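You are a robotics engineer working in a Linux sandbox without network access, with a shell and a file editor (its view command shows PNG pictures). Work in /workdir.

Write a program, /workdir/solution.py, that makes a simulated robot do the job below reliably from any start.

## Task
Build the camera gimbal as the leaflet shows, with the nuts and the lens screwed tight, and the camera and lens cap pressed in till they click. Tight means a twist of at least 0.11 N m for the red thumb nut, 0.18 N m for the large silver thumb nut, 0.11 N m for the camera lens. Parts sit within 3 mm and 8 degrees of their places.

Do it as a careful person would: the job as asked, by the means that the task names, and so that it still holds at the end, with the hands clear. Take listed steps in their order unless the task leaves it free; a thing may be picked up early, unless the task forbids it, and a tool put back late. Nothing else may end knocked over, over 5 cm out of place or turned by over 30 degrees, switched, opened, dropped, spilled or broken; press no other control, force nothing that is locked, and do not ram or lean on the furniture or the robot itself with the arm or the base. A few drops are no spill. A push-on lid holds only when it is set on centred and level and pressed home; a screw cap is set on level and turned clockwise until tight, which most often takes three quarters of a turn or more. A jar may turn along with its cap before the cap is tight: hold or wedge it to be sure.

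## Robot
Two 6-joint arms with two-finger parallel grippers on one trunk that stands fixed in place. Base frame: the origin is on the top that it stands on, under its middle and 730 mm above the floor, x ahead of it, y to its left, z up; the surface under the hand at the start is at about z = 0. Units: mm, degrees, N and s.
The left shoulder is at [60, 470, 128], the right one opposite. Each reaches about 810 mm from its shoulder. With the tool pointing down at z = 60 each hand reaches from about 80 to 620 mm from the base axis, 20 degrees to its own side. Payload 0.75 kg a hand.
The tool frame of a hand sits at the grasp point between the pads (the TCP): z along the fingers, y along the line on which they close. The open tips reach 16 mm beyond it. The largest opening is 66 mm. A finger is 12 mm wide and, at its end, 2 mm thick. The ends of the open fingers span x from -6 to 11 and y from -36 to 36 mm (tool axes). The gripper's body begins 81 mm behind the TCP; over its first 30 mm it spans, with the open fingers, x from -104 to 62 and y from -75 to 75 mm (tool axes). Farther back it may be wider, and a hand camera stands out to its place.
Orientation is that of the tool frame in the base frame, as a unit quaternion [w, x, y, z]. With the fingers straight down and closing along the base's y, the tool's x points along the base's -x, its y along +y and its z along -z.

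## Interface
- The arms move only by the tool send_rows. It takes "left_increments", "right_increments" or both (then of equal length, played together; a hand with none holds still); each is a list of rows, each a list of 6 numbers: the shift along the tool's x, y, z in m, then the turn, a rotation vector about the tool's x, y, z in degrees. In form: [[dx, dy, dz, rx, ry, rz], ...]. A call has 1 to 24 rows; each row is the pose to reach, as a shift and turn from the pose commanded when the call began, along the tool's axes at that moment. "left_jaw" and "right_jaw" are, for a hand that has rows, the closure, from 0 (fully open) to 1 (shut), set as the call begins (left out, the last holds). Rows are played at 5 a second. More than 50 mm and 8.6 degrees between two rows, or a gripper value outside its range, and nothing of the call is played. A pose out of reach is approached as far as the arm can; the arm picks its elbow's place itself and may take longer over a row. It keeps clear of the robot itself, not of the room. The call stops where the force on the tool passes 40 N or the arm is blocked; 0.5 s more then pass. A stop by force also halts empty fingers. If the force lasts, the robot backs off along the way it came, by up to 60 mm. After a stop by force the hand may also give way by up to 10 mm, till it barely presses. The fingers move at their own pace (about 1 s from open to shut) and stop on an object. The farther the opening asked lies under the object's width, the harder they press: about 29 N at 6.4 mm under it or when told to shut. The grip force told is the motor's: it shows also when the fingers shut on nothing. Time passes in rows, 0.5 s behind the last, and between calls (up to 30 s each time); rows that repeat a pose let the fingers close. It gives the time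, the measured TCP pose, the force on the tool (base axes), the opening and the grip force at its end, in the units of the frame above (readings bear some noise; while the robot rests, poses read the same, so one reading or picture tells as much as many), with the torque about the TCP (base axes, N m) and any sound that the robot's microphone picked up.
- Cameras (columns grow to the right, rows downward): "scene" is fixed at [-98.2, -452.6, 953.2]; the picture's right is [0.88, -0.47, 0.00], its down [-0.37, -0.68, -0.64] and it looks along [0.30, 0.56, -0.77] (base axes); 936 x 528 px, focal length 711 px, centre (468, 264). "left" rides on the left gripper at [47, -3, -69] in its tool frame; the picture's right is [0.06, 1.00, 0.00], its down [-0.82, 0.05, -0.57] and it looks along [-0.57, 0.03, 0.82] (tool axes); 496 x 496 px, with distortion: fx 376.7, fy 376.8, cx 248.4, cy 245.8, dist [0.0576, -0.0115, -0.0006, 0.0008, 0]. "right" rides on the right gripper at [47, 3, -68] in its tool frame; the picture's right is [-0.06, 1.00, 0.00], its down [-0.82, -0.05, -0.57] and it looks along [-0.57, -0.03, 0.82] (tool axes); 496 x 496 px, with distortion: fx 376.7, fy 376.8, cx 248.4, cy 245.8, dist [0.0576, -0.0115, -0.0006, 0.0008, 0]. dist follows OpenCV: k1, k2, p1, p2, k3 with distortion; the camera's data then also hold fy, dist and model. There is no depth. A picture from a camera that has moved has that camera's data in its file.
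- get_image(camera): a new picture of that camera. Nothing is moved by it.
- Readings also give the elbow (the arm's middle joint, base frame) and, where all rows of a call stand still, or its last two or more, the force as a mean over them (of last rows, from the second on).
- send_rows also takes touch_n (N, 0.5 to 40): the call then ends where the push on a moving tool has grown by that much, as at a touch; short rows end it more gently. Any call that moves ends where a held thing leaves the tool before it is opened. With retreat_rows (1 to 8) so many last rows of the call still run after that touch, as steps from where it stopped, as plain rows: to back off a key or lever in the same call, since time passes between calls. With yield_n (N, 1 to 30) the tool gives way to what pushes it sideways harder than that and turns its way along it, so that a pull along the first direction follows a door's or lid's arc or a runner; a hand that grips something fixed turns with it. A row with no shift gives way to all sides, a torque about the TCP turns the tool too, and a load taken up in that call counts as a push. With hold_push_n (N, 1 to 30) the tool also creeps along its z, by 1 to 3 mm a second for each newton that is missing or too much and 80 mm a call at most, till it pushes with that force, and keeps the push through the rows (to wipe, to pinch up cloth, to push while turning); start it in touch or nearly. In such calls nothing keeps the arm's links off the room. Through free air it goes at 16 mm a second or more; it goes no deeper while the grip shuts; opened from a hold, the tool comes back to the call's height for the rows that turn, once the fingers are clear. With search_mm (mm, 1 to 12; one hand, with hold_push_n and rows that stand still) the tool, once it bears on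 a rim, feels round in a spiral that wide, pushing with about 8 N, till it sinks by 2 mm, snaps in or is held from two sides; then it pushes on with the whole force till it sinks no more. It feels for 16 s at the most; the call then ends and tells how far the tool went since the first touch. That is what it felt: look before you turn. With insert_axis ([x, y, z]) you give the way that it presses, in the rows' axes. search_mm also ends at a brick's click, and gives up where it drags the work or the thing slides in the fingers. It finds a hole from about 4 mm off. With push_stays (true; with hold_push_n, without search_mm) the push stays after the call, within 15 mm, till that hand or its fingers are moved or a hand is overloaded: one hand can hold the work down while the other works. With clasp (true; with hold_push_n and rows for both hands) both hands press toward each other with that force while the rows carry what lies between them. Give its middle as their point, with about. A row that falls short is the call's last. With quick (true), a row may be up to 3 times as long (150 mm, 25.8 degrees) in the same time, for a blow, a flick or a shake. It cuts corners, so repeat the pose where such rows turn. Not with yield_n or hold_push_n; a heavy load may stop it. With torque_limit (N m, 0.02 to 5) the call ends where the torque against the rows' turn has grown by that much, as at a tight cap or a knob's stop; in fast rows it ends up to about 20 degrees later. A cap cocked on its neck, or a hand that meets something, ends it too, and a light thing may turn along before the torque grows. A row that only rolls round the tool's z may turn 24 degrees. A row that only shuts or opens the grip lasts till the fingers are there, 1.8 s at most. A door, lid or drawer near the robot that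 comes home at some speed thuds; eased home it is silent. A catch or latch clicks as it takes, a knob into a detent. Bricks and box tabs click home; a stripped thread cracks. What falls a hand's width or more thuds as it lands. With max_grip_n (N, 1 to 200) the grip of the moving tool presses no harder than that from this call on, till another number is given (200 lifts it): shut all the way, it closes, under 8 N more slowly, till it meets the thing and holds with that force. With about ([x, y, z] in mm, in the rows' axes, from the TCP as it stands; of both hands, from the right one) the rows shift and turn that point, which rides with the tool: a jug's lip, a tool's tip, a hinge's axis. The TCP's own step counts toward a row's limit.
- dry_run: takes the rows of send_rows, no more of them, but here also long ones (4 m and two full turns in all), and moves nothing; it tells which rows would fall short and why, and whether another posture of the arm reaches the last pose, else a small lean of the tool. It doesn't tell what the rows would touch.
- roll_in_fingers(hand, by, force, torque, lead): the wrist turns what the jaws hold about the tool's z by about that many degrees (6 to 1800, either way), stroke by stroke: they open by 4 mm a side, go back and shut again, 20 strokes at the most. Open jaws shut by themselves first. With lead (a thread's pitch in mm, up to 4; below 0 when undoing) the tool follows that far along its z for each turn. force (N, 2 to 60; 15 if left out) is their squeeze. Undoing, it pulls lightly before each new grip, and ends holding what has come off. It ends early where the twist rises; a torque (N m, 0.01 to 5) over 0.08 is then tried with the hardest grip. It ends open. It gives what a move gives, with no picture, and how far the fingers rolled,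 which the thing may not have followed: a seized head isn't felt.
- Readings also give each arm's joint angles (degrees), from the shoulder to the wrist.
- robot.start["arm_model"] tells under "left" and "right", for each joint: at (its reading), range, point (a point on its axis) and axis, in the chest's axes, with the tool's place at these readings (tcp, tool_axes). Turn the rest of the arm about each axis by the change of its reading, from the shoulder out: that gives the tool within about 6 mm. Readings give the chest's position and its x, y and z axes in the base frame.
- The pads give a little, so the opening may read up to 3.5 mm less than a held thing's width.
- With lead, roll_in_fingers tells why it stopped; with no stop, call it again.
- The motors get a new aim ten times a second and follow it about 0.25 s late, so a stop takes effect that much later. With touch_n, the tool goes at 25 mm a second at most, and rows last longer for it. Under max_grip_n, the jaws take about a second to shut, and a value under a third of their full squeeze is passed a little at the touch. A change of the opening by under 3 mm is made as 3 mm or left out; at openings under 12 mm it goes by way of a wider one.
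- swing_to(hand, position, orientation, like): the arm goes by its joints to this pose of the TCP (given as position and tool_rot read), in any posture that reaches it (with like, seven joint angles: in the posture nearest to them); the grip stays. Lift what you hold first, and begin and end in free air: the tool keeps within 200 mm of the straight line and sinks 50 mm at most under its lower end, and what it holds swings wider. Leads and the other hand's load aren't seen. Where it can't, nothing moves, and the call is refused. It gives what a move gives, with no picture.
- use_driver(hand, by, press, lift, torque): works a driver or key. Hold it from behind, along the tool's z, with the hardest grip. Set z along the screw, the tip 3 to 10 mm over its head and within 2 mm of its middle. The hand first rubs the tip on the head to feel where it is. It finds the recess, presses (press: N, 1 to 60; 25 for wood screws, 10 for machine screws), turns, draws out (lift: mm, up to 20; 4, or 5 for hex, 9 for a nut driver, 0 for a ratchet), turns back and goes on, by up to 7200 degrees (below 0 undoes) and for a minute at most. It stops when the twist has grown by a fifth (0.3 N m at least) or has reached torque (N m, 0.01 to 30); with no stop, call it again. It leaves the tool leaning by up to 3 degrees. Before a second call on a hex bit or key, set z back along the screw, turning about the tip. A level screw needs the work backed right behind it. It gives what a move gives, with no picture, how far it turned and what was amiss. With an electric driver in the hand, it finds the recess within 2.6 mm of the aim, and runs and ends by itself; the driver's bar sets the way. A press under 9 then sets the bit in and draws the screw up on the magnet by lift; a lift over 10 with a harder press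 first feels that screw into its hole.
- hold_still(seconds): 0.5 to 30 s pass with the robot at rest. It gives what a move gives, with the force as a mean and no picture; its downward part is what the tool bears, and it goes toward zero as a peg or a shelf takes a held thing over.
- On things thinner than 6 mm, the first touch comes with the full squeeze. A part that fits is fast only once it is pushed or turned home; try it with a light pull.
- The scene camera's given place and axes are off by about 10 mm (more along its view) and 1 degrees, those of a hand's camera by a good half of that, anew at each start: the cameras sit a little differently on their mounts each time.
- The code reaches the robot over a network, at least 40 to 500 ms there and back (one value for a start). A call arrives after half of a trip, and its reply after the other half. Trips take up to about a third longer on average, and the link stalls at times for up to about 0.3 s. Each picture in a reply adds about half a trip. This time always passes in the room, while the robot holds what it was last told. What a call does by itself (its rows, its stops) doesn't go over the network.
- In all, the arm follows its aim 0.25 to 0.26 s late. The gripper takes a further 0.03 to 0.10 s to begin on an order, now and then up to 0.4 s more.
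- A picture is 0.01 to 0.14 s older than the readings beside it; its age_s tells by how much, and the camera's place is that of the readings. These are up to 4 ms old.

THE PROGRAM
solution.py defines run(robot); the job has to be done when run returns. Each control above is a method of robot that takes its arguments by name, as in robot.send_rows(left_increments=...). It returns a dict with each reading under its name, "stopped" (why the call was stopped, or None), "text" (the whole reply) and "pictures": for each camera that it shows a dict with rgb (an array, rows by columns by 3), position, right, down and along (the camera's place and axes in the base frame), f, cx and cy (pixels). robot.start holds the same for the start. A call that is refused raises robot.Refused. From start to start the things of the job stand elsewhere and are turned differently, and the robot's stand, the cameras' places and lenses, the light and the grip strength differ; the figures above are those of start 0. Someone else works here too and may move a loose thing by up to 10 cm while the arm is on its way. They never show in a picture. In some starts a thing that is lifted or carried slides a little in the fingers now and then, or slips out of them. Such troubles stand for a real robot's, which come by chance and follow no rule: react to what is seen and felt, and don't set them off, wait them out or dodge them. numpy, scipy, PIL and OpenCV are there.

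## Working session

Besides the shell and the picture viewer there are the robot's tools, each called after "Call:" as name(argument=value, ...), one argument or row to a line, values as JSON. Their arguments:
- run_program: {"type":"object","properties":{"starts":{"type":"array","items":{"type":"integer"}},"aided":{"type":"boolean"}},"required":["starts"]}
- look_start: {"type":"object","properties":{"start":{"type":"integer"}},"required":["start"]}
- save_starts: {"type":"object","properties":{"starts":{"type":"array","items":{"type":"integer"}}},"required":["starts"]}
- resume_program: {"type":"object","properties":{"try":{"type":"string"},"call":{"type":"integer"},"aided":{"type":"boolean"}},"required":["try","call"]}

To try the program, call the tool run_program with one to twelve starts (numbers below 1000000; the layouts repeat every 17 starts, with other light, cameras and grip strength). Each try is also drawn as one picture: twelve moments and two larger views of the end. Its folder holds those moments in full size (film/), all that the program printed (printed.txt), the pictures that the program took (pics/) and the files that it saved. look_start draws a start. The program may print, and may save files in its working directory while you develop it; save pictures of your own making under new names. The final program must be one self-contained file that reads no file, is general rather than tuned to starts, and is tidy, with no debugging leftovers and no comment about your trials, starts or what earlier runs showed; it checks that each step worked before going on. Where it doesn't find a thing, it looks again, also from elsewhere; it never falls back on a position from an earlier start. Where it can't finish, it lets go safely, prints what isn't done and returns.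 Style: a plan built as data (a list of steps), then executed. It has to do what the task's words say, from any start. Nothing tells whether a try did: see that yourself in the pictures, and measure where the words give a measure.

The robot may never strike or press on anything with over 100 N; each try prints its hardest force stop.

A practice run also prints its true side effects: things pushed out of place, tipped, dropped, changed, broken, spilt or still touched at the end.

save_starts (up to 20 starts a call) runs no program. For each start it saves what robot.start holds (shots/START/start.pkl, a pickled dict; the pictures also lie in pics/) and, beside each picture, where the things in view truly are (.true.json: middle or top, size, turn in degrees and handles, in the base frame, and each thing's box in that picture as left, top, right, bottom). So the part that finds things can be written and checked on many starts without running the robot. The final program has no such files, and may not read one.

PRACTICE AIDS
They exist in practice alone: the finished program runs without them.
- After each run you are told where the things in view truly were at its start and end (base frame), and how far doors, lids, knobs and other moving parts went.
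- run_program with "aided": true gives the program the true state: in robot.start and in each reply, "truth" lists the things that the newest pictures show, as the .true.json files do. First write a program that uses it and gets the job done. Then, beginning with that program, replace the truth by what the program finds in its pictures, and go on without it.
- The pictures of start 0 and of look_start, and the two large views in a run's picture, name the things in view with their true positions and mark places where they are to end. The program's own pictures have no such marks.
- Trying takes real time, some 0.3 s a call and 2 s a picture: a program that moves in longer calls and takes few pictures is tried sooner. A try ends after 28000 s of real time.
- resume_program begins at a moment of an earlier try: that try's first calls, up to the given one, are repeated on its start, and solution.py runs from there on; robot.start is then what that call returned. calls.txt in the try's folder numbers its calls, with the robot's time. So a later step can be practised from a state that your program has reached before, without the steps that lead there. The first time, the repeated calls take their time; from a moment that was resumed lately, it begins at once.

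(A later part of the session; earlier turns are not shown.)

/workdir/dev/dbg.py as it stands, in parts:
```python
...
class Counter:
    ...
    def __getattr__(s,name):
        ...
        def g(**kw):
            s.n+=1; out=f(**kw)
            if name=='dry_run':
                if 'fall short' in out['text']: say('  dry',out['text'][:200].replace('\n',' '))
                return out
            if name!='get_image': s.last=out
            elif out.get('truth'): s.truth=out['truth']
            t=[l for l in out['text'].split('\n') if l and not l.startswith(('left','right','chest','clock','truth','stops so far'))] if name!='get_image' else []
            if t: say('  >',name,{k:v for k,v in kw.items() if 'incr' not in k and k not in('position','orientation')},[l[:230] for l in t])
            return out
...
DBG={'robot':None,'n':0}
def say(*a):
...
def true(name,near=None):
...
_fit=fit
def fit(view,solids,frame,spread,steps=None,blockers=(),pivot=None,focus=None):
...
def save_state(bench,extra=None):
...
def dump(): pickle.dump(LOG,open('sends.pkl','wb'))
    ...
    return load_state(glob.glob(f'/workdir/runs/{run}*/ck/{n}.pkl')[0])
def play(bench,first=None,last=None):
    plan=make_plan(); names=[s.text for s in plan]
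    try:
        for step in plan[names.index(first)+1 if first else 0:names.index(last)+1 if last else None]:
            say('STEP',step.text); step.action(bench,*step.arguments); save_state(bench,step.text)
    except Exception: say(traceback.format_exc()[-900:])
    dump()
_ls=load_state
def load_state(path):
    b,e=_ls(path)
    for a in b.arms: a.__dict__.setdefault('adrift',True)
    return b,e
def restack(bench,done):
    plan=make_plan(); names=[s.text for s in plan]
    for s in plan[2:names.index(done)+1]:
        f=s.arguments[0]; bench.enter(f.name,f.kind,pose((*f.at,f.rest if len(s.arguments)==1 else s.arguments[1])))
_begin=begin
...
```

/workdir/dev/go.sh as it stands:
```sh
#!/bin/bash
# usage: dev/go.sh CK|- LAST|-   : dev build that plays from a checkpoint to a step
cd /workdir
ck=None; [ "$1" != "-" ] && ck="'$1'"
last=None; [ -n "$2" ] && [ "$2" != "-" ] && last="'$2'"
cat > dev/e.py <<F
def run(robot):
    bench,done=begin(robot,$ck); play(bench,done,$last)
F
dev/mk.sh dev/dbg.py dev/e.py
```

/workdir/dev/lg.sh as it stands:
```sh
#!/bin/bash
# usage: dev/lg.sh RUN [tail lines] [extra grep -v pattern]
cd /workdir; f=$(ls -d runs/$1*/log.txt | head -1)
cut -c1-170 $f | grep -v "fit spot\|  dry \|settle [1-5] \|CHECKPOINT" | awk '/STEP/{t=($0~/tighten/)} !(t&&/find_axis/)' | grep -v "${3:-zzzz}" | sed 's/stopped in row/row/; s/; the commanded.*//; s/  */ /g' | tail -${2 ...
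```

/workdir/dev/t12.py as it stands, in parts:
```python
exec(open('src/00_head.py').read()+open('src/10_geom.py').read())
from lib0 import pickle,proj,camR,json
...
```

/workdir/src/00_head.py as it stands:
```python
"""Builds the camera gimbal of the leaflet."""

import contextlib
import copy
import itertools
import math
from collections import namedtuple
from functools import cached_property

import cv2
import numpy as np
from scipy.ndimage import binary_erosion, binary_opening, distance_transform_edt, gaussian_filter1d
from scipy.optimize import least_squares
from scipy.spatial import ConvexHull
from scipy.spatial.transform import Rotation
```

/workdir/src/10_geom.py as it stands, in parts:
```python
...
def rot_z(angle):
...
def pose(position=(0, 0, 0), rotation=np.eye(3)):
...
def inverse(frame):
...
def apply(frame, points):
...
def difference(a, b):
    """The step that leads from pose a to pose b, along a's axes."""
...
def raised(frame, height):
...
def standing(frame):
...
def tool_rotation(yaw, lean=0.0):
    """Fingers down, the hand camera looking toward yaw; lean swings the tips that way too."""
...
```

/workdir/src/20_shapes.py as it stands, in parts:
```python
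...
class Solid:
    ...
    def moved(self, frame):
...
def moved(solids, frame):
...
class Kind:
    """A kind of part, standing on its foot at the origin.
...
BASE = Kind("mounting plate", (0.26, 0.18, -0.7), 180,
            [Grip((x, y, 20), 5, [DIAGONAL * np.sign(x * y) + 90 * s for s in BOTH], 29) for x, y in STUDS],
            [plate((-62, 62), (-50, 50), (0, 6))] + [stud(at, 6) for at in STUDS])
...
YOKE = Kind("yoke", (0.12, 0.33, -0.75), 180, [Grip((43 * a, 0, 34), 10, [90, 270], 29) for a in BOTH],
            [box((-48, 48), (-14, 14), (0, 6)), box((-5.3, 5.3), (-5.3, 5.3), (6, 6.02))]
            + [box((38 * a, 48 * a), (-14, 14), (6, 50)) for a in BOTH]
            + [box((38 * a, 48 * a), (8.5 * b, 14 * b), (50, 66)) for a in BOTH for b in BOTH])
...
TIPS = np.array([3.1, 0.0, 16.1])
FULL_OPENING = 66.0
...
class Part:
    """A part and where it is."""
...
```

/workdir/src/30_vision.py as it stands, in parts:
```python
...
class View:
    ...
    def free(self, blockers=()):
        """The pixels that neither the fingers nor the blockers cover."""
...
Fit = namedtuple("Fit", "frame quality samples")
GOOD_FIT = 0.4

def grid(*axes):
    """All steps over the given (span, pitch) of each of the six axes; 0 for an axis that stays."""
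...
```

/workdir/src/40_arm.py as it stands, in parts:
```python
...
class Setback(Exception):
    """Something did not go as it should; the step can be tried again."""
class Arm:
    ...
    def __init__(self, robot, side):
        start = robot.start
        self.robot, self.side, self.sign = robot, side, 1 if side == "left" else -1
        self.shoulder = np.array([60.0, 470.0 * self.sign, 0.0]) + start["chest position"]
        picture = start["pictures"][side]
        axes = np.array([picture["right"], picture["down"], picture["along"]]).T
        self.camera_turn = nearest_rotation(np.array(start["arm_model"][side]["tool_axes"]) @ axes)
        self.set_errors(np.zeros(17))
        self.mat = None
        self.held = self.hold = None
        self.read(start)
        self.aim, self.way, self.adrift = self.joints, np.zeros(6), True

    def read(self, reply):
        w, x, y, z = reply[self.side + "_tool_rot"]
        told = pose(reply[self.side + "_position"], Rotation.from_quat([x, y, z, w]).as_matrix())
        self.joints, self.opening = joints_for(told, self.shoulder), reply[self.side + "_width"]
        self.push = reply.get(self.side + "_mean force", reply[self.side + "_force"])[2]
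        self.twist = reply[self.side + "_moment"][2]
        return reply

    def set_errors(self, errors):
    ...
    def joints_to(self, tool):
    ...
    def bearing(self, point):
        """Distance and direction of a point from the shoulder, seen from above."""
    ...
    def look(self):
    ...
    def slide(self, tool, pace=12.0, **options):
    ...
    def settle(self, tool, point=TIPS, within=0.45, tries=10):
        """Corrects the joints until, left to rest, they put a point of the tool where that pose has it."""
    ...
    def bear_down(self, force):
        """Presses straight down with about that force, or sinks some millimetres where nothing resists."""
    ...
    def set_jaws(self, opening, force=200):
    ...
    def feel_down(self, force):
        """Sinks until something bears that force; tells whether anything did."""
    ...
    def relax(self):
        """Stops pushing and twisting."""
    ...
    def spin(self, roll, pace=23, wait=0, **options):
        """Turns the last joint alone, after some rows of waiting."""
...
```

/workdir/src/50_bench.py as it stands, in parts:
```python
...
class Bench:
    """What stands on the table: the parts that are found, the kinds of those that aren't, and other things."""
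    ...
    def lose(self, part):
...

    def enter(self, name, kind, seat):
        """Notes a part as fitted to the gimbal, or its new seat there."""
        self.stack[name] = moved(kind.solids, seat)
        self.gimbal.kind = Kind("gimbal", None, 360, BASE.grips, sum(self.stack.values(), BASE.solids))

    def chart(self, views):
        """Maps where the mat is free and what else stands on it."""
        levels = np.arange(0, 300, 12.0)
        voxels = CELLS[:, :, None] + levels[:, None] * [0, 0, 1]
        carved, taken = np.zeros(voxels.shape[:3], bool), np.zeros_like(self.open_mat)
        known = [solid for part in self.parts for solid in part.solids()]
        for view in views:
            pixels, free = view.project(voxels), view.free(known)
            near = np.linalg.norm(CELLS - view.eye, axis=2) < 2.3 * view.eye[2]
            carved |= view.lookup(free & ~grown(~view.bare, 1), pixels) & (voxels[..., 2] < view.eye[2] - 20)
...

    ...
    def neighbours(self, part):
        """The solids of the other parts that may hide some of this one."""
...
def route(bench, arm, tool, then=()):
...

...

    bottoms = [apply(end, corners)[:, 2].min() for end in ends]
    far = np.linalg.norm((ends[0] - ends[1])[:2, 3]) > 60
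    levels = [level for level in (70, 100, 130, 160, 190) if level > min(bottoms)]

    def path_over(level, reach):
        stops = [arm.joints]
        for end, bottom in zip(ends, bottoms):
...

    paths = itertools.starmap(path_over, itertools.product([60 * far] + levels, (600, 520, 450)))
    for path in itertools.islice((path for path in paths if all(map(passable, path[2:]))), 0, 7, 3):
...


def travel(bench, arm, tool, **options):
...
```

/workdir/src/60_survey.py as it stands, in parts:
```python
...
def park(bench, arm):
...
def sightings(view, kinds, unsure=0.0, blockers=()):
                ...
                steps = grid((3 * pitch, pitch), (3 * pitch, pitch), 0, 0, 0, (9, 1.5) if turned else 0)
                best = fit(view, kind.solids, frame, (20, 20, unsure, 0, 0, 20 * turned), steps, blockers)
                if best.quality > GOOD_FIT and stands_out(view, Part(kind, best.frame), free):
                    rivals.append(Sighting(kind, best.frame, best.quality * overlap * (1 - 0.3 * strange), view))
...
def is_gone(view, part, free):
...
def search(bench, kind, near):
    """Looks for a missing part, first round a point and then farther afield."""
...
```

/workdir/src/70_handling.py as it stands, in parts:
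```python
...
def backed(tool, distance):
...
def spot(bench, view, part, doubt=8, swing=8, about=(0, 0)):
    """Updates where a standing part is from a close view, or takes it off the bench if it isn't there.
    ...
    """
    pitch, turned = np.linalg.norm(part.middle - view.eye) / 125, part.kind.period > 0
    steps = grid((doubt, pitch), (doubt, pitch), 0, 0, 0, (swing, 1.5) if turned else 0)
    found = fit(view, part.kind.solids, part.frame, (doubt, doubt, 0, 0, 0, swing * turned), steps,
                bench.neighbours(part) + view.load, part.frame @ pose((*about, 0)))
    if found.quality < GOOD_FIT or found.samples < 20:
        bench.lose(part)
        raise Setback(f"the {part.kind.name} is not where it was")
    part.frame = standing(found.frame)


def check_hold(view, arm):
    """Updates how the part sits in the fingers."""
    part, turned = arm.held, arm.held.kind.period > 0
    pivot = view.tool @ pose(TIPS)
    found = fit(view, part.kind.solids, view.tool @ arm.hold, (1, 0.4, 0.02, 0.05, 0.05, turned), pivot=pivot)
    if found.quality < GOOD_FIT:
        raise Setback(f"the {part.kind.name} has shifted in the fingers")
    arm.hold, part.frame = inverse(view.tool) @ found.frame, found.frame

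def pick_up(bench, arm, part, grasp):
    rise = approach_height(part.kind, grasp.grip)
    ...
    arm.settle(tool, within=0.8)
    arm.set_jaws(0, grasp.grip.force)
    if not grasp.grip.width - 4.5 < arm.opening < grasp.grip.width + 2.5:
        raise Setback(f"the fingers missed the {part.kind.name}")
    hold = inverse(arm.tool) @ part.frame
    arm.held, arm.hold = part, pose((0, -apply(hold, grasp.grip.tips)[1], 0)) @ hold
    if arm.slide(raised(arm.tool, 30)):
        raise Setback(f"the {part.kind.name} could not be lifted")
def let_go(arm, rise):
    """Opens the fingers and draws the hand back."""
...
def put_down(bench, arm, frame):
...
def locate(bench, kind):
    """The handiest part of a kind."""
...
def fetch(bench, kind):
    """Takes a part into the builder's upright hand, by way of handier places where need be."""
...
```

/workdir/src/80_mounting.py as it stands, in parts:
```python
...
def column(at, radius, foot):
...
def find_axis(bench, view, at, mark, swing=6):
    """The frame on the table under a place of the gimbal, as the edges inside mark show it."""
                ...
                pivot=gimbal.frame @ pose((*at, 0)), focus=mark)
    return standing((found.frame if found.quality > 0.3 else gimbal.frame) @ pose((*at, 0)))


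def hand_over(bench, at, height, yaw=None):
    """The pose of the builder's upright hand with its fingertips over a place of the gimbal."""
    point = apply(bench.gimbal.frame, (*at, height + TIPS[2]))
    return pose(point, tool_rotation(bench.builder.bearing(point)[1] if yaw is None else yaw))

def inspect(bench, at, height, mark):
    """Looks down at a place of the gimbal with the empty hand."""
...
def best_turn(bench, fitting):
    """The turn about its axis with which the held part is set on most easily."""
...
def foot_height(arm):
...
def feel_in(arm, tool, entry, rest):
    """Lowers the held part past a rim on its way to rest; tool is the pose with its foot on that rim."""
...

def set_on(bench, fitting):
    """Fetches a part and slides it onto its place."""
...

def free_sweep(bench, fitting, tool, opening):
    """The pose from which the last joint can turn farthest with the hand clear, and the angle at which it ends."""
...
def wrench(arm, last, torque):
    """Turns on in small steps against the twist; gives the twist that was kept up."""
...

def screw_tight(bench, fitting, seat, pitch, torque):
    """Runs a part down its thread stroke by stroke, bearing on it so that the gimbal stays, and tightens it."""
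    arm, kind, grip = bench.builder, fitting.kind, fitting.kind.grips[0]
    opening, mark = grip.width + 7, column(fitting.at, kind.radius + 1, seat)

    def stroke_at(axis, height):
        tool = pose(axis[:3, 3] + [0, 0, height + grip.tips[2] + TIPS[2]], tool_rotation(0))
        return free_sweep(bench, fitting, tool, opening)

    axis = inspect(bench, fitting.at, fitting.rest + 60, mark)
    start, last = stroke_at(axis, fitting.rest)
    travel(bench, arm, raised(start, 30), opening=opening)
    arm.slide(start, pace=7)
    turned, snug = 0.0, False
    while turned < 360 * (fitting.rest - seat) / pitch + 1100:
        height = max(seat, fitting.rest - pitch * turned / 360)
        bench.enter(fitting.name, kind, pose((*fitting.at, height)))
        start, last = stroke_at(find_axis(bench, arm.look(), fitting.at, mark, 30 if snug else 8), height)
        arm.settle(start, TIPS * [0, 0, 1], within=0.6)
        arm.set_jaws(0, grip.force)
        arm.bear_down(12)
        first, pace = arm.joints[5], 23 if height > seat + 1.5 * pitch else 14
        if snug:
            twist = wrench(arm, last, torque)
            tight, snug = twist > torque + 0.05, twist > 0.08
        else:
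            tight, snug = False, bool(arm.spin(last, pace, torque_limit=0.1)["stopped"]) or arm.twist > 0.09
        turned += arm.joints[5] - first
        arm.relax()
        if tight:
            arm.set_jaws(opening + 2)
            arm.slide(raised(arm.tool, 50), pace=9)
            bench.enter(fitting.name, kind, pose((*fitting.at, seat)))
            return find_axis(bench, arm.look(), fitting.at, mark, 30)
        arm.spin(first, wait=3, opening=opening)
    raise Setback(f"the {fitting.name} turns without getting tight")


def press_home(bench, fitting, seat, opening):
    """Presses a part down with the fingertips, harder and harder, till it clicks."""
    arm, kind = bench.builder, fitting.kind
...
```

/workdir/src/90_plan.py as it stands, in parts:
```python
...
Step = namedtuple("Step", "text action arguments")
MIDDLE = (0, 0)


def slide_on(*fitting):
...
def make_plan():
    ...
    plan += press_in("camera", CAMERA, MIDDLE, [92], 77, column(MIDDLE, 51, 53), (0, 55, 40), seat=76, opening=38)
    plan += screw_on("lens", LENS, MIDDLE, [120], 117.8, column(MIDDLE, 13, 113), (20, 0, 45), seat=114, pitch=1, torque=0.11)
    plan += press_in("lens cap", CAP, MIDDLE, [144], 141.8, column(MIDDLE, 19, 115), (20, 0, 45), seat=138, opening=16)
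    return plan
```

View /workdir/view/a.png

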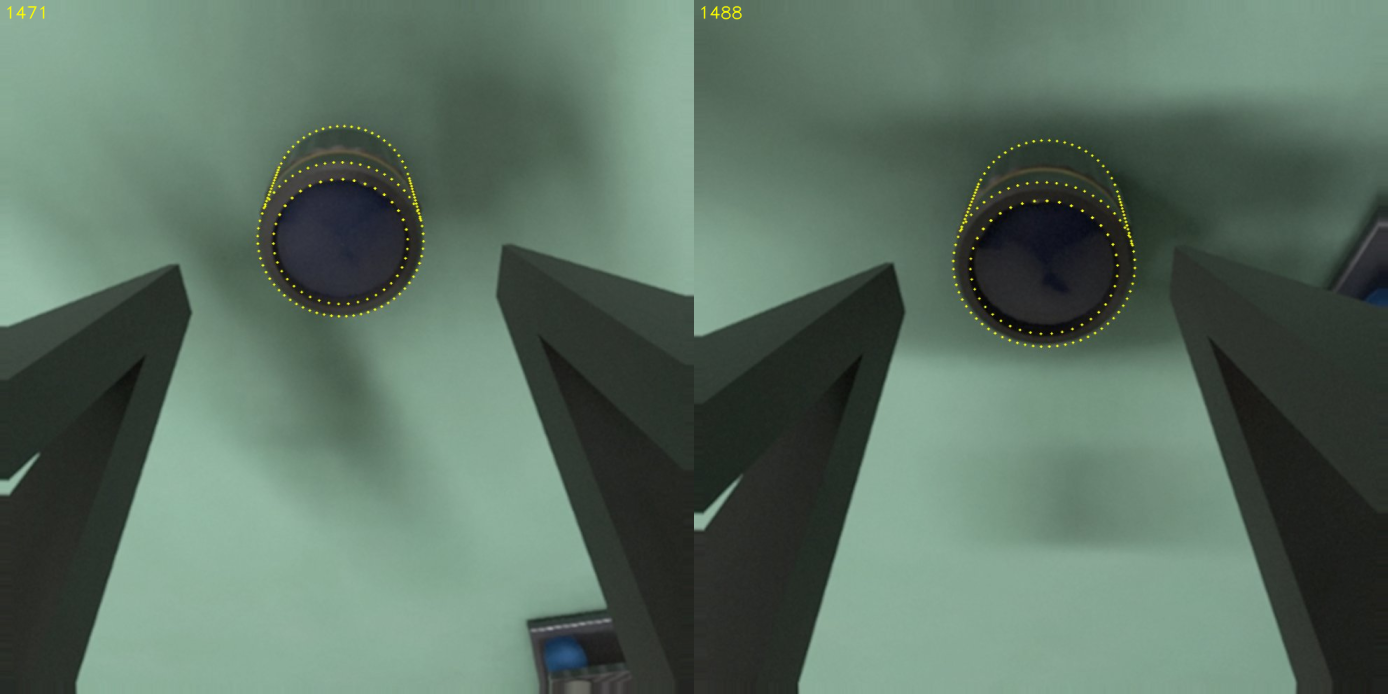

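```bash
cd /workdir; cp -r src dev/src_ctx5; python3 - <<'E'
def sub(p,pairs):
    s=open(p).read()
    for a,b in pairs:
        if isinstance(a,tuple):
            i=s.index(a[0]); j=s.index(a[1],i) if a[1] else len(s); s=s[:i]+b+s[j:]
        else:
            assert a in s,(p,a); s=s.replace(a,b)
    open(p,'w').write(s)
import inspect
open('dev/ed.py','w').write('''def sub(p,pairs):
    s=open(p).read()
    for a,b in pairs:
        if isinstance(a,tuple):
            i=s.index(a[0]); j=s.index(a[1],i) if a[1] else len(s); s=s[:i]+b+s[j:]
        else:
            assert a in s,(p,a); s=s.replace(a,b)
    open(p,'w').write(s)
''')
sub('src/30_vision.py',[('GOOD_FIT = 0.4','FAIR_FIT, GOOD_FIT = 0.3, 0.5')])
sub('src/40_arm.py',[
('''        self.held = self.hold = None
''','''        self.held = self.hold = self.source = None
        self.clicked = False
'''),
('''        self.twist = reply[self.side + "_moment"][2]
''','''        self.twist = reply[self.side + "_moment"][2]
        self.clicked |= bool(re.search("heard.*(snap|click)", reply.get("text", "")))
''')])
sub('src/00_head.py',[('import math\n','import math\nimport re\n')])
sub('src/50_bench.py',[
(('    def enter(','    def chart('),'''    def enter(self, name, part):
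        """Notes a part as fitted to the gimbal, in the gimbal's frame; or, with None, that it is not."""
        self.stack = {key: value for key, value in {**self.stack, name: part}.items() if value}
        solids = [solid for fitted in self.stack.values() for solid in fitted.solids()]
        self.gimbal.kind = Kind("gimbal", None, 360, BASE.grips, BASE.solids + solids)

'''),
(("    far = np.linalg.norm",'    def path_over'),'''    far = np.linalg.norm((ends[0] - ends[1])[:2, 3]) > 60
    lowest = far * (max(kind.height for kind in [YOKE, *bench.missing]) + 8)
    levels = [lowest] + [level for level in (70, 100, 130, 160, 190) if level > max(lowest, min(bottoms))]

'''),
('itertools.product([60 * far] + levels,','itertools.product(levels,'),
])
sub('src/60_survey.py',[
('''                best = fit(view, kind.solids, frame, (20, 20, unsure, 0, 0, 20 * turned), steps, blockers)
                if best.quality > GOOD_FIT and''','''                best = max((fit(view, kind.solids, frame @ pose(rotation=rot_z(yaw)), (20, 20, unsure, 0, 0, 20 * turned),
                                steps, blockers) for yaw in range(0, kind.period or 1, 180)), key=lambda each: each.quality)
                if best.quality > FAIR_FIT + 0.05 and'''),
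])
sub('src/70_handling.py',[
(('    pitch, turned = np.linalg.norm(part.middle - view.eye) / 125','def check_hold'),'''    pitch, turned = np.linalg.norm(part.middle - view.eye) / 125, part.kind.period > 0
    blockers, found = bench.neighbours(part) + view.load, Fit(part.frame, 0.0, 0)
    for wider, coarser in ((1, 1), (2.5, 1.5)):
        if found.quality < GOOD_FIT:
            shifts, turns = (doubt * wider, pitch * coarser), (max(swing, 6 * wider), 1.5 * coarser)
            other = fit(view, part.kind.solids, part.frame, (doubt, doubt, 0, 0, 0, swing * turned),
                        grid(shifts, shifts, 0, 0, 0, turns if turned else 0), blockers, part.frame @ pose((*about, 0)))
            found = other if other.samples > 20 and other.quality > found.quality + 0.05 else found
    if found.quality < FAIR_FIT or is_gone(view, Part(part.kind, found.frame), view.free(blockers)):
        bench.lose(part)
        raise Setback(f"the {part.kind.name} is not where it was")
    part.frame = standing(found.frame)


'''),
('''    if found.quality < GOOD_FIT:
        raise Setback(f"the {part.kind.name} has shifted''','''    if found.quality < FAIR_FIT:
        raise Setback(f"the {part.kind.name} has shifted'''),
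('''    if arm.slide(raised(arm.tool, 30)):''','''    arm.source, arm.clicked = part.frame, False
    if arm.slide(raised(arm.tool, 30)):'''),
])
sub('src/80_mounting.py',[
('found.quality > 0.3 else','found.quality > FAIR_FIT else'),
(('def set_on(','def free_sweep'),'''def confirm(bench, fitting, swing=6):
    """Checks, from more sides where need be, that a fitted part is at its place."""
    arm, fitted = bench.builder, bench.stack[fitting.name]
    others = BASE.solids + [solid for part in bench.stack.values() if part is not fitted for solid in part.solids()]
    for side in (None, 0, 70, -70):
        if side is not None:
            travel(bench, arm, hand_over(bench, fitting.at, bench.gimbal.kind.height + 30, side), opening=FULL_OPENING)
        view = arm.look()
        spot(bench, view, bench.gimbal, 6, swing, fitting.at)
        place = bench.gimbal.frame @ fitted.frame
        found = fit(view, fitted.kind.solids, place, (0.5, 0.5, 0.5, 0, 0, 0), blockers=moved(others, bench.gimbal.frame))
        if found.quality > FAIR_FIT and np.linalg.norm((found.frame - place)[:3, 3]) < 2.5:
            return
    bench.enter(fitting.name, None)
    bench.parts.append(Part(fitted.kind, place))
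    bench.lose(bench.parts[-1])
    raise Setback(f"the {fitting.name} is not at its place")


def lower_onto(bench, fitting, axis):
    """Slides the held part down onto its place; axis is that place if it can't be seen past the part."""
    arm, top, turned = bench.builder, fitting.entries[0], best_turn(bench, fitting)
    ahead, aside, above = fitting.peek or (0, 0, 25)
    for _ in range(4 if fitting.peek else 2):
        over = bench.gimbal.frame @ pose((*fitting.at, top + above)) @ turned @ inverse(arm.hold)
        travel(bench, arm, over @ pose((-ahead, aside, 0)))
        view = arm.look()
        check_hold(view, arm)
        if fitting.peek:
            axis = find_axis(bench, view, fitting.at, fitting.mark)
        goal = axis @ turned @ inverse(arm.hold)
        if ahead or aside:
            arm.slide(raised(goal, top + 15))
        if all(feel_in(arm, raised(goal, entry), entry, fitting.rest) for entry in fitting.entries):
            if foot_height(arm) > fitting.rest + 3:
                arm.slide(raised(goal, fitting.rest + 1), pace=6)
            if arm.feel_down(5) and abs(foot_height(arm) - fitting.rest) < 3.5:
                return Part(fitting.kind, pose((*fitting.at, fitting.rest)) @ turned)
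        arm.slide(raised(goal, top + 10), pace=8)
    raise Setback(f"the {fitting.name} won't go on")


def set_on(bench, fitting):
    """Fetches a part, slides it onto its place and lets go."""
    arm = bench.builder
    locate(bench, bench.gimbal.kind)
    if fitting.name not in bench.stack:
        axis = None if fitting.peek else inspect(bench, fitting.at, fitting.entries[0] + 50, fitting.mark)
        fetch(bench, fitting.kind)
        bench.enter(fitting.name, lower_onto(bench, fitting, axis))
        bench.parts.remove(arm.held)
        let_go(arm, 50)
    else:
        inspect(bench, fitting.at, bench.gimbal.kind.height + 30, fitting.mark)
    confirm(bench, fitting)


'''),
('''def hand_over(bench, at, height, yaw=None):''','''def hand_over(bench, at, height, roll=0):'''),
('''bench.builder.bearing(point)[1] if yaw is None else yaw))''','''bench.builder.bearing(point)[1] + roll))'''),
(('def screw_tight(',None),'''def screw_tight(bench, fitting, seat, pitch, torque):
    """Runs a part down its thread stroke by stroke, bearing on it so that the gimbal stays, and tightens it."""
    arm, kind, grip = bench.builder, fitting.kind, fitting.kind.grips[0]
    opening, mark = grip.width + 7, column(fitting.at, kind.radius + 1, seat)
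    height, snug = bench.stack[fitting.name].frame[2, 3], False

    def stroke_at(axis):
        tool = pose(axis[:3, 3] + [0, 0, max(height, seat) + grip.tips[2] + TIPS[2]], tool_rotation(0))
        return free_sweep(bench, fitting, tool, opening)

    start, last = stroke_at(inspect(bench, fitting.at, bench.gimbal.kind.height + 30, mark))
    travel(bench, arm, raised(start, kind.height + 15), opening=opening)
    arm.slide(start, pace=7)
    while height > seat - 3 * pitch:
        start, last = stroke_at(find_axis(bench, arm.look(), fitting.at, mark, 30 if snug else 8))
        arm.settle(start, TIPS * [0, 0, 1], within=0.6)
        squeeze(arm, kind, grip)
        arm.bear_down(12)
        first, pace = arm.joints[5], 23 if height > seat + 1.5 * pitch else 14
        if snug:
            twist = wrench(arm, last, torque)
            tight, snug = twist > torque + 0.05, twist > 0.08
        else:
            tight, snug = False, bool(arm.spin(last, pace, torque_limit=0.1)["stopped"]) or arm.twist > 0.09
        height -= pitch * max(arm.joints[5] - first, 10) / 360
        arm.relax()
        if tight and height > (seat + fitting.rest) / 2:
            raise Setback(f"the {fitting.name} binds before it is down")
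        bench.enter(fitting.name, Part(kind, pose((*fitting.at, seat if tight else max(height, seat)))))
        if tight:
            arm.set_jaws(opening + 2)
            arm.slide(raised(arm.tool, 50), pace=9)
            return confirm(bench, fitting, 30)
        arm.spin(first, wait=3, opening=opening)
    raise Setback(f"the {fitting.name} turns without getting tight")


def press_home(bench, fitting, seat, opening):
    """Presses a part down with the fingertips, harder and harder, till it clicks."""
    arm, kind = bench.builder, fitting.kind
    top = fitting.rest + kind.solids[0].corners[:, 2].max()
    axis = inspect(bench, fitting.at, top + 40, column(fitting.at, kind.radius + 1, fitting.rest))
    tool = min((axis @ pose((0, 0, top), tool_rotation(yaw)) @ pose(-TIPS) for yaw in (90, 270)),
               key=lambda each: abs(arm.joints_to(each)[5]))
    travel(bench, arm, raised(tool, 25), opening=opening)
    arm.slide(raised(tool, 4), pace=6)
    arm.settle(raised(tool, 2), within=0.8)
    arm.feel_down(4)
    for force in (10, 15, 20, 24, 28, 31, 34):
        clicked = arm.clicked
        if arm.bear_down(force)["stopped"] or clicked:
            break
    arm.slide(raised(tool, 40), pace=7)
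    if not arm.clicked:
        raise Setback(f"the {fitting.name} did not click")
    bench.enter(fitting.name, Part(kind, pose((*fitting.at, seat))))
    confirm(bench, fitting)
'''),
])
sub('src/70_handling.py',[
('''    arm.set_jaws(0, grasp.grip.force)
    if not grasp.grip.width - 4.5 < arm.opening < grasp.grip.width + 2.5:
        raise Setback(f"the fingers missed the {part.kind.name}")
''','''    squeeze(arm, part.kind, grasp.grip)
'''),
('def pick_up(','''def grips_well(arm, grip):
    return grip.width - min(4.5, 0.6 * grip.width) < arm.opening < grip.width + 2.5


def squeeze(arm, kind, grip):
    arm.set_jaws(0, grip.force)
    if not grips_well(arm, grip):
        raise Setback(f"the fingers missed the {kind.name}")


def pick_up('''),
])
s=open('src/90_plan.py').read()
s+='''

def free_hands(bench):
    """Brings both hands, empty, up and out of the way; what they still hold goes back to where it stood."""
    for arm in sorted(bench.arms, key=lambda arm: arm.tool[2, 3]):
        arm.relax()
        if arm.held and arm.opening < 0.4 * arm.held.kind.grips[0].width:
            part, arm.held = arm.held, None
            part.frame = standing(arm.tool)
            bench.lose(part)
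        if not arm.held:
            arm.set_jaws(min(FULL_OPENING, arm.opening + 8))
        if arm.tool[2, 3] < 180:
            arm.slide(backed(arm.tool, 50), pace=8)
        if arm.held:
            put_down(bench, arm, arm.source)


def attempt(bench, step, failures):
    """Does a step, afresh after each setback; tells whether it got done."""
    for count in range(TRIES):
        try:
            if count:
                free_hands(bench)
            step.action(bench, *step.arguments)
            return True
        except failures as failure:
            print(f"{step.text}: {failure}")
    return False


def withdraw(bench):
    free_hands(bench)
    for arm in bench.arms:
        park(bench, arm)


def run(robot):
    bench, plan, failures = Bench(robot), make_plan(), (Setback, robot.Refused)
    undone = list(itertools.dropwhile(lambda step: attempt(bench, step, failures), plan))
    attempt(bench, Step("take the hands away", withdraw, []), failures)
    print("Not done: " + "; ".join(step.text for step in undone) if undone else "The gimbal is built.")
'''
s=s.replace('MIDDLE = (0, 0)\n','MIDDLE = (0, 0)\nTRIES = 8\n')
open('src/90_plan.py','w').write(s)

# dev harness
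sub('dev/dbg.py',[
(('def play(','_ls=load_state'),'''_print=print
def print(*a,**k):
    if 'file' in k: return _print(*a,**k)
    say('PRINT',*a); _print(*a)
def play(bench,first=None,last=None,tries=4):
    global TRIES; TRIES=tries
    plan=make_plan(); names=[s.text for s in plan]; F=(Setback,DBG['robot'].Refused)
    try:
        for step in plan[names.index(first)+1 if first else 0:names.index(last)+1 if last else None]:
            say('STEP',step.text)
            if not attempt(bench,step,F): print('GAVE UP',step.text); break
            save_state(bench,step.text); dump()
        else:
            if not last: attempt(bench,Step('away',withdraw,[]),F); print('DONE')
    except Exception: print(traceback.format_exc()[-700:])
    dump()
'''),
("bench.enter(f.name,f.kind,pose((*f.at,f.rest if len(s.arguments)==1 else s.arguments[1])))","bench.enter(f.name,Part(f.kind,pose((*f.at,f.rest if len(s.arguments)==1 else s.arguments[1]))))"),
("    plan=make_plan(); names=[s.text for s in plan]\n    for s in plan[2:","    plan=make_plan(); names=[s.text for s in plan]; bench.stack={}\n    for s in plan[2:"),
("a.__dict__.setdefault('adrift',True)","[a.__dict__.setdefault(k,v) for k,v in dict(adrift=True,clicked=False,source=None).items()]"),
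("            if t: say(","            if 'heard' in out['text']: say('  KEYS',{k:v for k,v in out.items() if not k.startswith(('left','right','chest','truth','text','pictures'))})\n            if t: say("),
])
open('dev/dbg.py','a').write('''
NAMES={'mounting plate':'mounting plate','silver thumb nut':'silver','camera':'survey camera','lens':'camera lens'}
_check_hold=check_hold
def check_hold(view,arm):
    k=arm.held.kind; was=view.tool@arm.hold; pivot=view.tool@pose(TIPS)
    f=_fit(view,k.solids,was,(4,0.5,4,2,10,3*(k.period>0)),grid((6,1),0,(6,2),0,(18,6),0),pivot=pivot)
    say('  HOLD',k.name,'q %.2f'%f.quality,difference(pivot,f.frame@inverse(was)@pivot).round(1),'w',arm.opening,'est',apply(was,(0,0,k.height/2)).round(1),'true',true(NAMES.get(k.name,k.name),was[:3,3]))
    _check_hold(view,arm)
''')
E
dev/go.sh 039/1465 -
```

```text
(no output)
```

Call:
resume_program(
  try="039_start0",
  call=1465,
  aided=true,
)

```text
start 0: the program ran to its end; ended at 3073 s after 200 calls; force stops 0; side effects: none; picture: runs/041_start0/film.png
truly, at the start (base frame, mm): gimbal mounting plate middle [267.0, 248.0, 24.0], turned 96.0 degrees; tall blue damper middle [299.0, 5.0, 8.0], turned 125.0 degrees; short white damper middle [357.0, 322.0, 6.0], turned 93.0 degrees; tall blue damper middle [224.0, -6.0, 8.0], turned -95.0 degrees; short white damper middle [136.0, 360.0, 6.0], turned -109.0 degrees; tall blue damper middle [351.0, -31.0, 8.0], turned 71.0 degrees; short white damper middle [375.0, 134.0, 6.0], turned 172.0 degrees; tall blue damper middle [431.0, 83.0, 8.0], turned 125.0 degrees; short white damper middle [343.0, 415.0, 6.0], turned 126.0 degrees; floating plate middle [462.0, 280.0, 20.0], turned -90.0 degrees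; pan motor middle [479.0, 11.0, 10.0], turned -144.0 degrees; gimbal yoke middle [360.0, -121.0, 33.0], turned 138.0 degrees; red thumb nut middle [300.0, 379.0, 6.0], turned 64.0 degrees; red thumb nut middle [400.0, 28.0, 6.0], turned -59.0 degrees; red thumb nut middle [405.0, -35.0, 6.0], turned 101.0 degrees; red thumb nut middle [468.0, 411.0, 6.0], turned -3.0 degrees
truly, at the end (base frame, mm): gimbal mounting plate middle [219.0, 187.0, 24.0], turned 77.0 degrees; short white damper middle [194.0, 240.0, 32.0], turned 49.0 degrees; short white damper middle [243.0, 135.0, 32.0], turned -123.0 degrees; tall blue damper middle [243.0, 135.0, 14.0], turned 77.0 degrees; short white damper middle [173.0, 151.0, 32.0], turned 148.0 degrees; tall blue damper middle [173.0, 151.0, 14.0], turned 109.0 degrees; floating plate middle [219.0, 187.0, 42.0], turned 77.0 degrees; pan motor middle [219.0, 187.0, 36.0], turned -147.0 degrees; gimbal yoke middle [219.0, 187.0, 79.0], turned -104.0 degrees; red thumb nut middle [194.0, 240.0, 44.0], turned -9.0 degrees; red thumb nut middle [173.0, 151.0, 44.0], turned -112.0 degrees; red thumb nut middle [243.0, 134.0, 44.0], turned 59.0 degrees; red thumb nut middle [264.0, 224.0, 44.0], turned -72.0 degrees; survey camera middle [219.0, 187.0, 98.0], turned -104.0 degrees; camera lens middle [219.0, 187.0, 129.0], turned -149.0 degrees; lens cap middle [219.0, 187.0, 142.0], turned -97.0 degrees
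DONE
```

```bash
cd /workdir; dev/lg.sh 041 80; grep CHECK runs/041_start0/log.txt
```

```text
[1465 2707s] STEP put on the lens
[1483 2738s] settle 10 [ 0.02 -0.34 1.08]
[1485 2742s] picked lens by right lean 0 at [ 229. -117.] tcp [ 228.07 -115.86 54.24] tilt 0.6 q6 -1 w 36.0 Fz -3.2 Mz 0.01 part [ 227.65 -116.67 26.07]
[1490 2751s] feel_down True 2 tcp [225.67 42.87 27.66] tilt 0.5 q6 67 w 36.0 Fz 11.6 Mz 0.01 part [224.91 42.66 -0.52]
[1493 2755s] put down [228. 42.]
[1507 2780s] picked lens by left lean 0 at [225. 43.] tcp [225.12 43.84 55.76] tilt 0.7 q6 -14 w 36.0 Fz -3.0 Mz -0.01 part [224.64 44.6 28.23]
[1510 2784s] HOLD lens q 0.51 [-1.1 0.2 4.7 -0.5 -5.9 0. ] w 36.0 est [231. 167.5 180.4] true [([230.0, 169.0, 180.0], -137.0, 0, [165.0, 196.0])]
[1510 2784s] fit check_hold q 0.50 n 174 at [230.57 167.86 165.37] moved [-0.44 0.29 0. ] [-0. 0. 0.]
[1510 2784s] fit find_axis q 0.68 n 64 at [220.44 183.59 0. ] moved [0.01 0.08 0. ] [-0. -0. 0.]
[1515 2794s] dip 4.9 went 4.3 tcp [221.12 183.88 146.14] tilt 0.7 q6 -3 w 36.0 Fz 1.6 Mz -0.01 part [220.12 184.88 118.62]
[1516 2796s] dip 2.2 went 2.0 tcp [220.92 183.6 144.13] tilt 1.1 q6 -3 w 36.0 Fz 0.7 Mz 0.03 part [219.8 184.72 116.62]
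[1517 2798s] feel_down True 1 tcp [220.92 183.6 144.12] tilt 1.0 q6 -2 w 36.0 Fz 8.1 Mz 0.06 part [219.77 184.68 116.61]
[1520 2803s] fit confirm q 0.58 n 174 at [219.74 184.56 117.44] moved [-0.17 0.16 -0.36] [-0. 0. 0.]
[1520 2803s] STEP tighten the lens
[1535 2834s] spin tcp [220.43 184.9 144.34] tilt 0.8 q6 156 w 36.0 Fz 10.9 Mz 0.02
[1546 2856s] settle 8 [ 0.71 -0.33 0.41]
[1549 2863s] spin tcp [220.93 185.2 143.25] tilt 0.6 q6 156 w 36.0 Fz 10.4 Mz 0.07
[1559 2884s] settle 7 [ 0.49 -0.7 0.11]
[1562 2890s] spin tcp [220.53 185.68 142.48] tilt 0.2 q6 156 w 36.4 Fz 11.1 Mz 0.0
[1573 2915s] > send_rows {'torque_limit': 0.1} ['row 13 (left hand): the torque grew by the amount asked
[1573 2915s] spin tcp [219.54 186.3 141.07] tilt 0.2 q6 -4 w 36.4 Fz 3.8 Mz -0.18
[1585 2936s] wrench 0.210 [0.21] tcp [219.84 186.37 142.1 ] tilt 0.3 q6 -149 w 36.0 Fz 14.7 Mz 0.21
[1589 2941s] fit confirm q 0.62 n 152 at [220.15 186.1 114.05] moved [ 0.03 -0.14 0.05] [-0. 0. -0.]
[1589 2941s] STEP put on the lens cap
[1607 2973s] settle 10 [-1.31 1.35 0.47]
[1609 2976s] picked lens cap by right lean 0 at [ 438. -245.] tcp [ 434.93 -243.02 46.53] tilt 0.4 q6 -0 w 42.7 Fz -3.4 Mz -0.03 part [ 434.49 -243.17 27.5 ]
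[1614 2986s] feel_down True 2 tcp [222.21 44.36 18.76] tilt 0.3 q6 61 w 42.7 Fz 3.86 Mz -0.04 part [221.78 44.23 -0.27]
[1617 2990s] put down [228. 42.]
[1628 3010s] picked lens cap by left lean 0 at [222. 45.] tcp [222.33 45.77 47.56] tilt 0.4 q6 1 w 42.3 Fz -2.8 Mz 0.01 part [222.05 46.5 28.44]
[1631 3014s] HOLD lens cap q 0.87 [ -1. 0. 3.6 0.2 -18.5 -0. ] w 42.3 est [229.1 168.8 194.1] true []
[1631 3014s] fit check_hold q 0.82 n 89 at [229. 168.96 189.09] moved [-0.11 0.14 0.01] [-0. -0. 0.]
[1631 3014s] fit find_axis q 0.64 n 127 at [219.88 186.52 0. ] moved [-0.16 0.06 0. ] [0. 0. 0.]
[1635 3022s] dip 4.6 went 4.3 tcp [220.71 186.04 161.38] tilt 0.4 q6 3 w 42.3 Fz 0.2 Mz -0.01 part [220.21 186.83 142.26]
[1636 3024s] dip 2.2 went 1.3 tcp [220.82 186.04 160.07] tilt 0.7 q6 3 w 42.3 Fz 0.8 Mz -0.01 part [220.27 186.91 140.96]
[1639 3030s] feel_down True 3 tcp [220.43 186.15 157.67] tilt 1.1 q6 3 w 42.3 Fz 1.72 Mz 0.05 part [219.82 187.15 138.56]
[1642 3033s] fit confirm q 0.90 n 96 at [220.08 187.24 140.02] moved [-0.19 0.83 -1.78] [0. 0. 0.]
[1642 3033s] STEP press the lens cap home
[1645 3037s] fit find_axis q 0.73 n 78 at [220.37 186.2 -0. ] moved [-0.15 -0.03 -0. ] [ 0. -0. -0.]
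[1654 3054s] feel_down True 5 tcp [223.52 186.12 164.99] tilt 1.1 q6 -46 w 16.4 Fz 4.1 Mz 0.03
[1656 3058s] KEYS {'stopped': None, 'clock': 3057.5, 'heard': 'snap'}
[1656 3058s] > send_rows {} ['heard: snap']
[1659 3062s] fit confirm q 0.90 n 93 at [219.64 186.7 137.69] moved [-0.23 0.21 -0.31] [0. 0. 0.]
[1665 3073s] PRINT DONE
[1520 2803s] CHECKPOINT put on the lens cpu 5
[1589 2941s] CHECKPOINT tighten the lens cpu 18
[1642 3033s] CHECKPOINT put on the lens cap cpu 22
[1659 3062s] CHECKPOINT press the lens cap home cpu 25
```

```bash
cd /workdir
python3 - <<'E'
import sys; sys.path.insert(0,'dev')
from ed import sub
sub('src/40_arm.py',[('''bool(re.search("heard.*(snap|click)", reply.get("text", "")))''','''any(sound in str(reply.get("heard")) for sound in ("snap", "click"))''')])
sub('src/00_head.py',[('import re\n','')])
sub('src/90_plan.py',[('[120], 117.8,','[120], 116.7,'),('seat=114, pitch=1,','seat=114, pitch=0.8,'),('[144], 141.8,','[144], 138.6,'),('seat=138, opening=16','seat=137.5, opening=16')])
sub('dev/dbg.py',[("            if 'heard' in out['text']: say('  KEYS',{k:v for k,v in out.items() if not k.startswith(('left','right','chest','truth','text','pictures'))})\n","")])
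E
dev/go.sh - -
```

```text
(no output)
```

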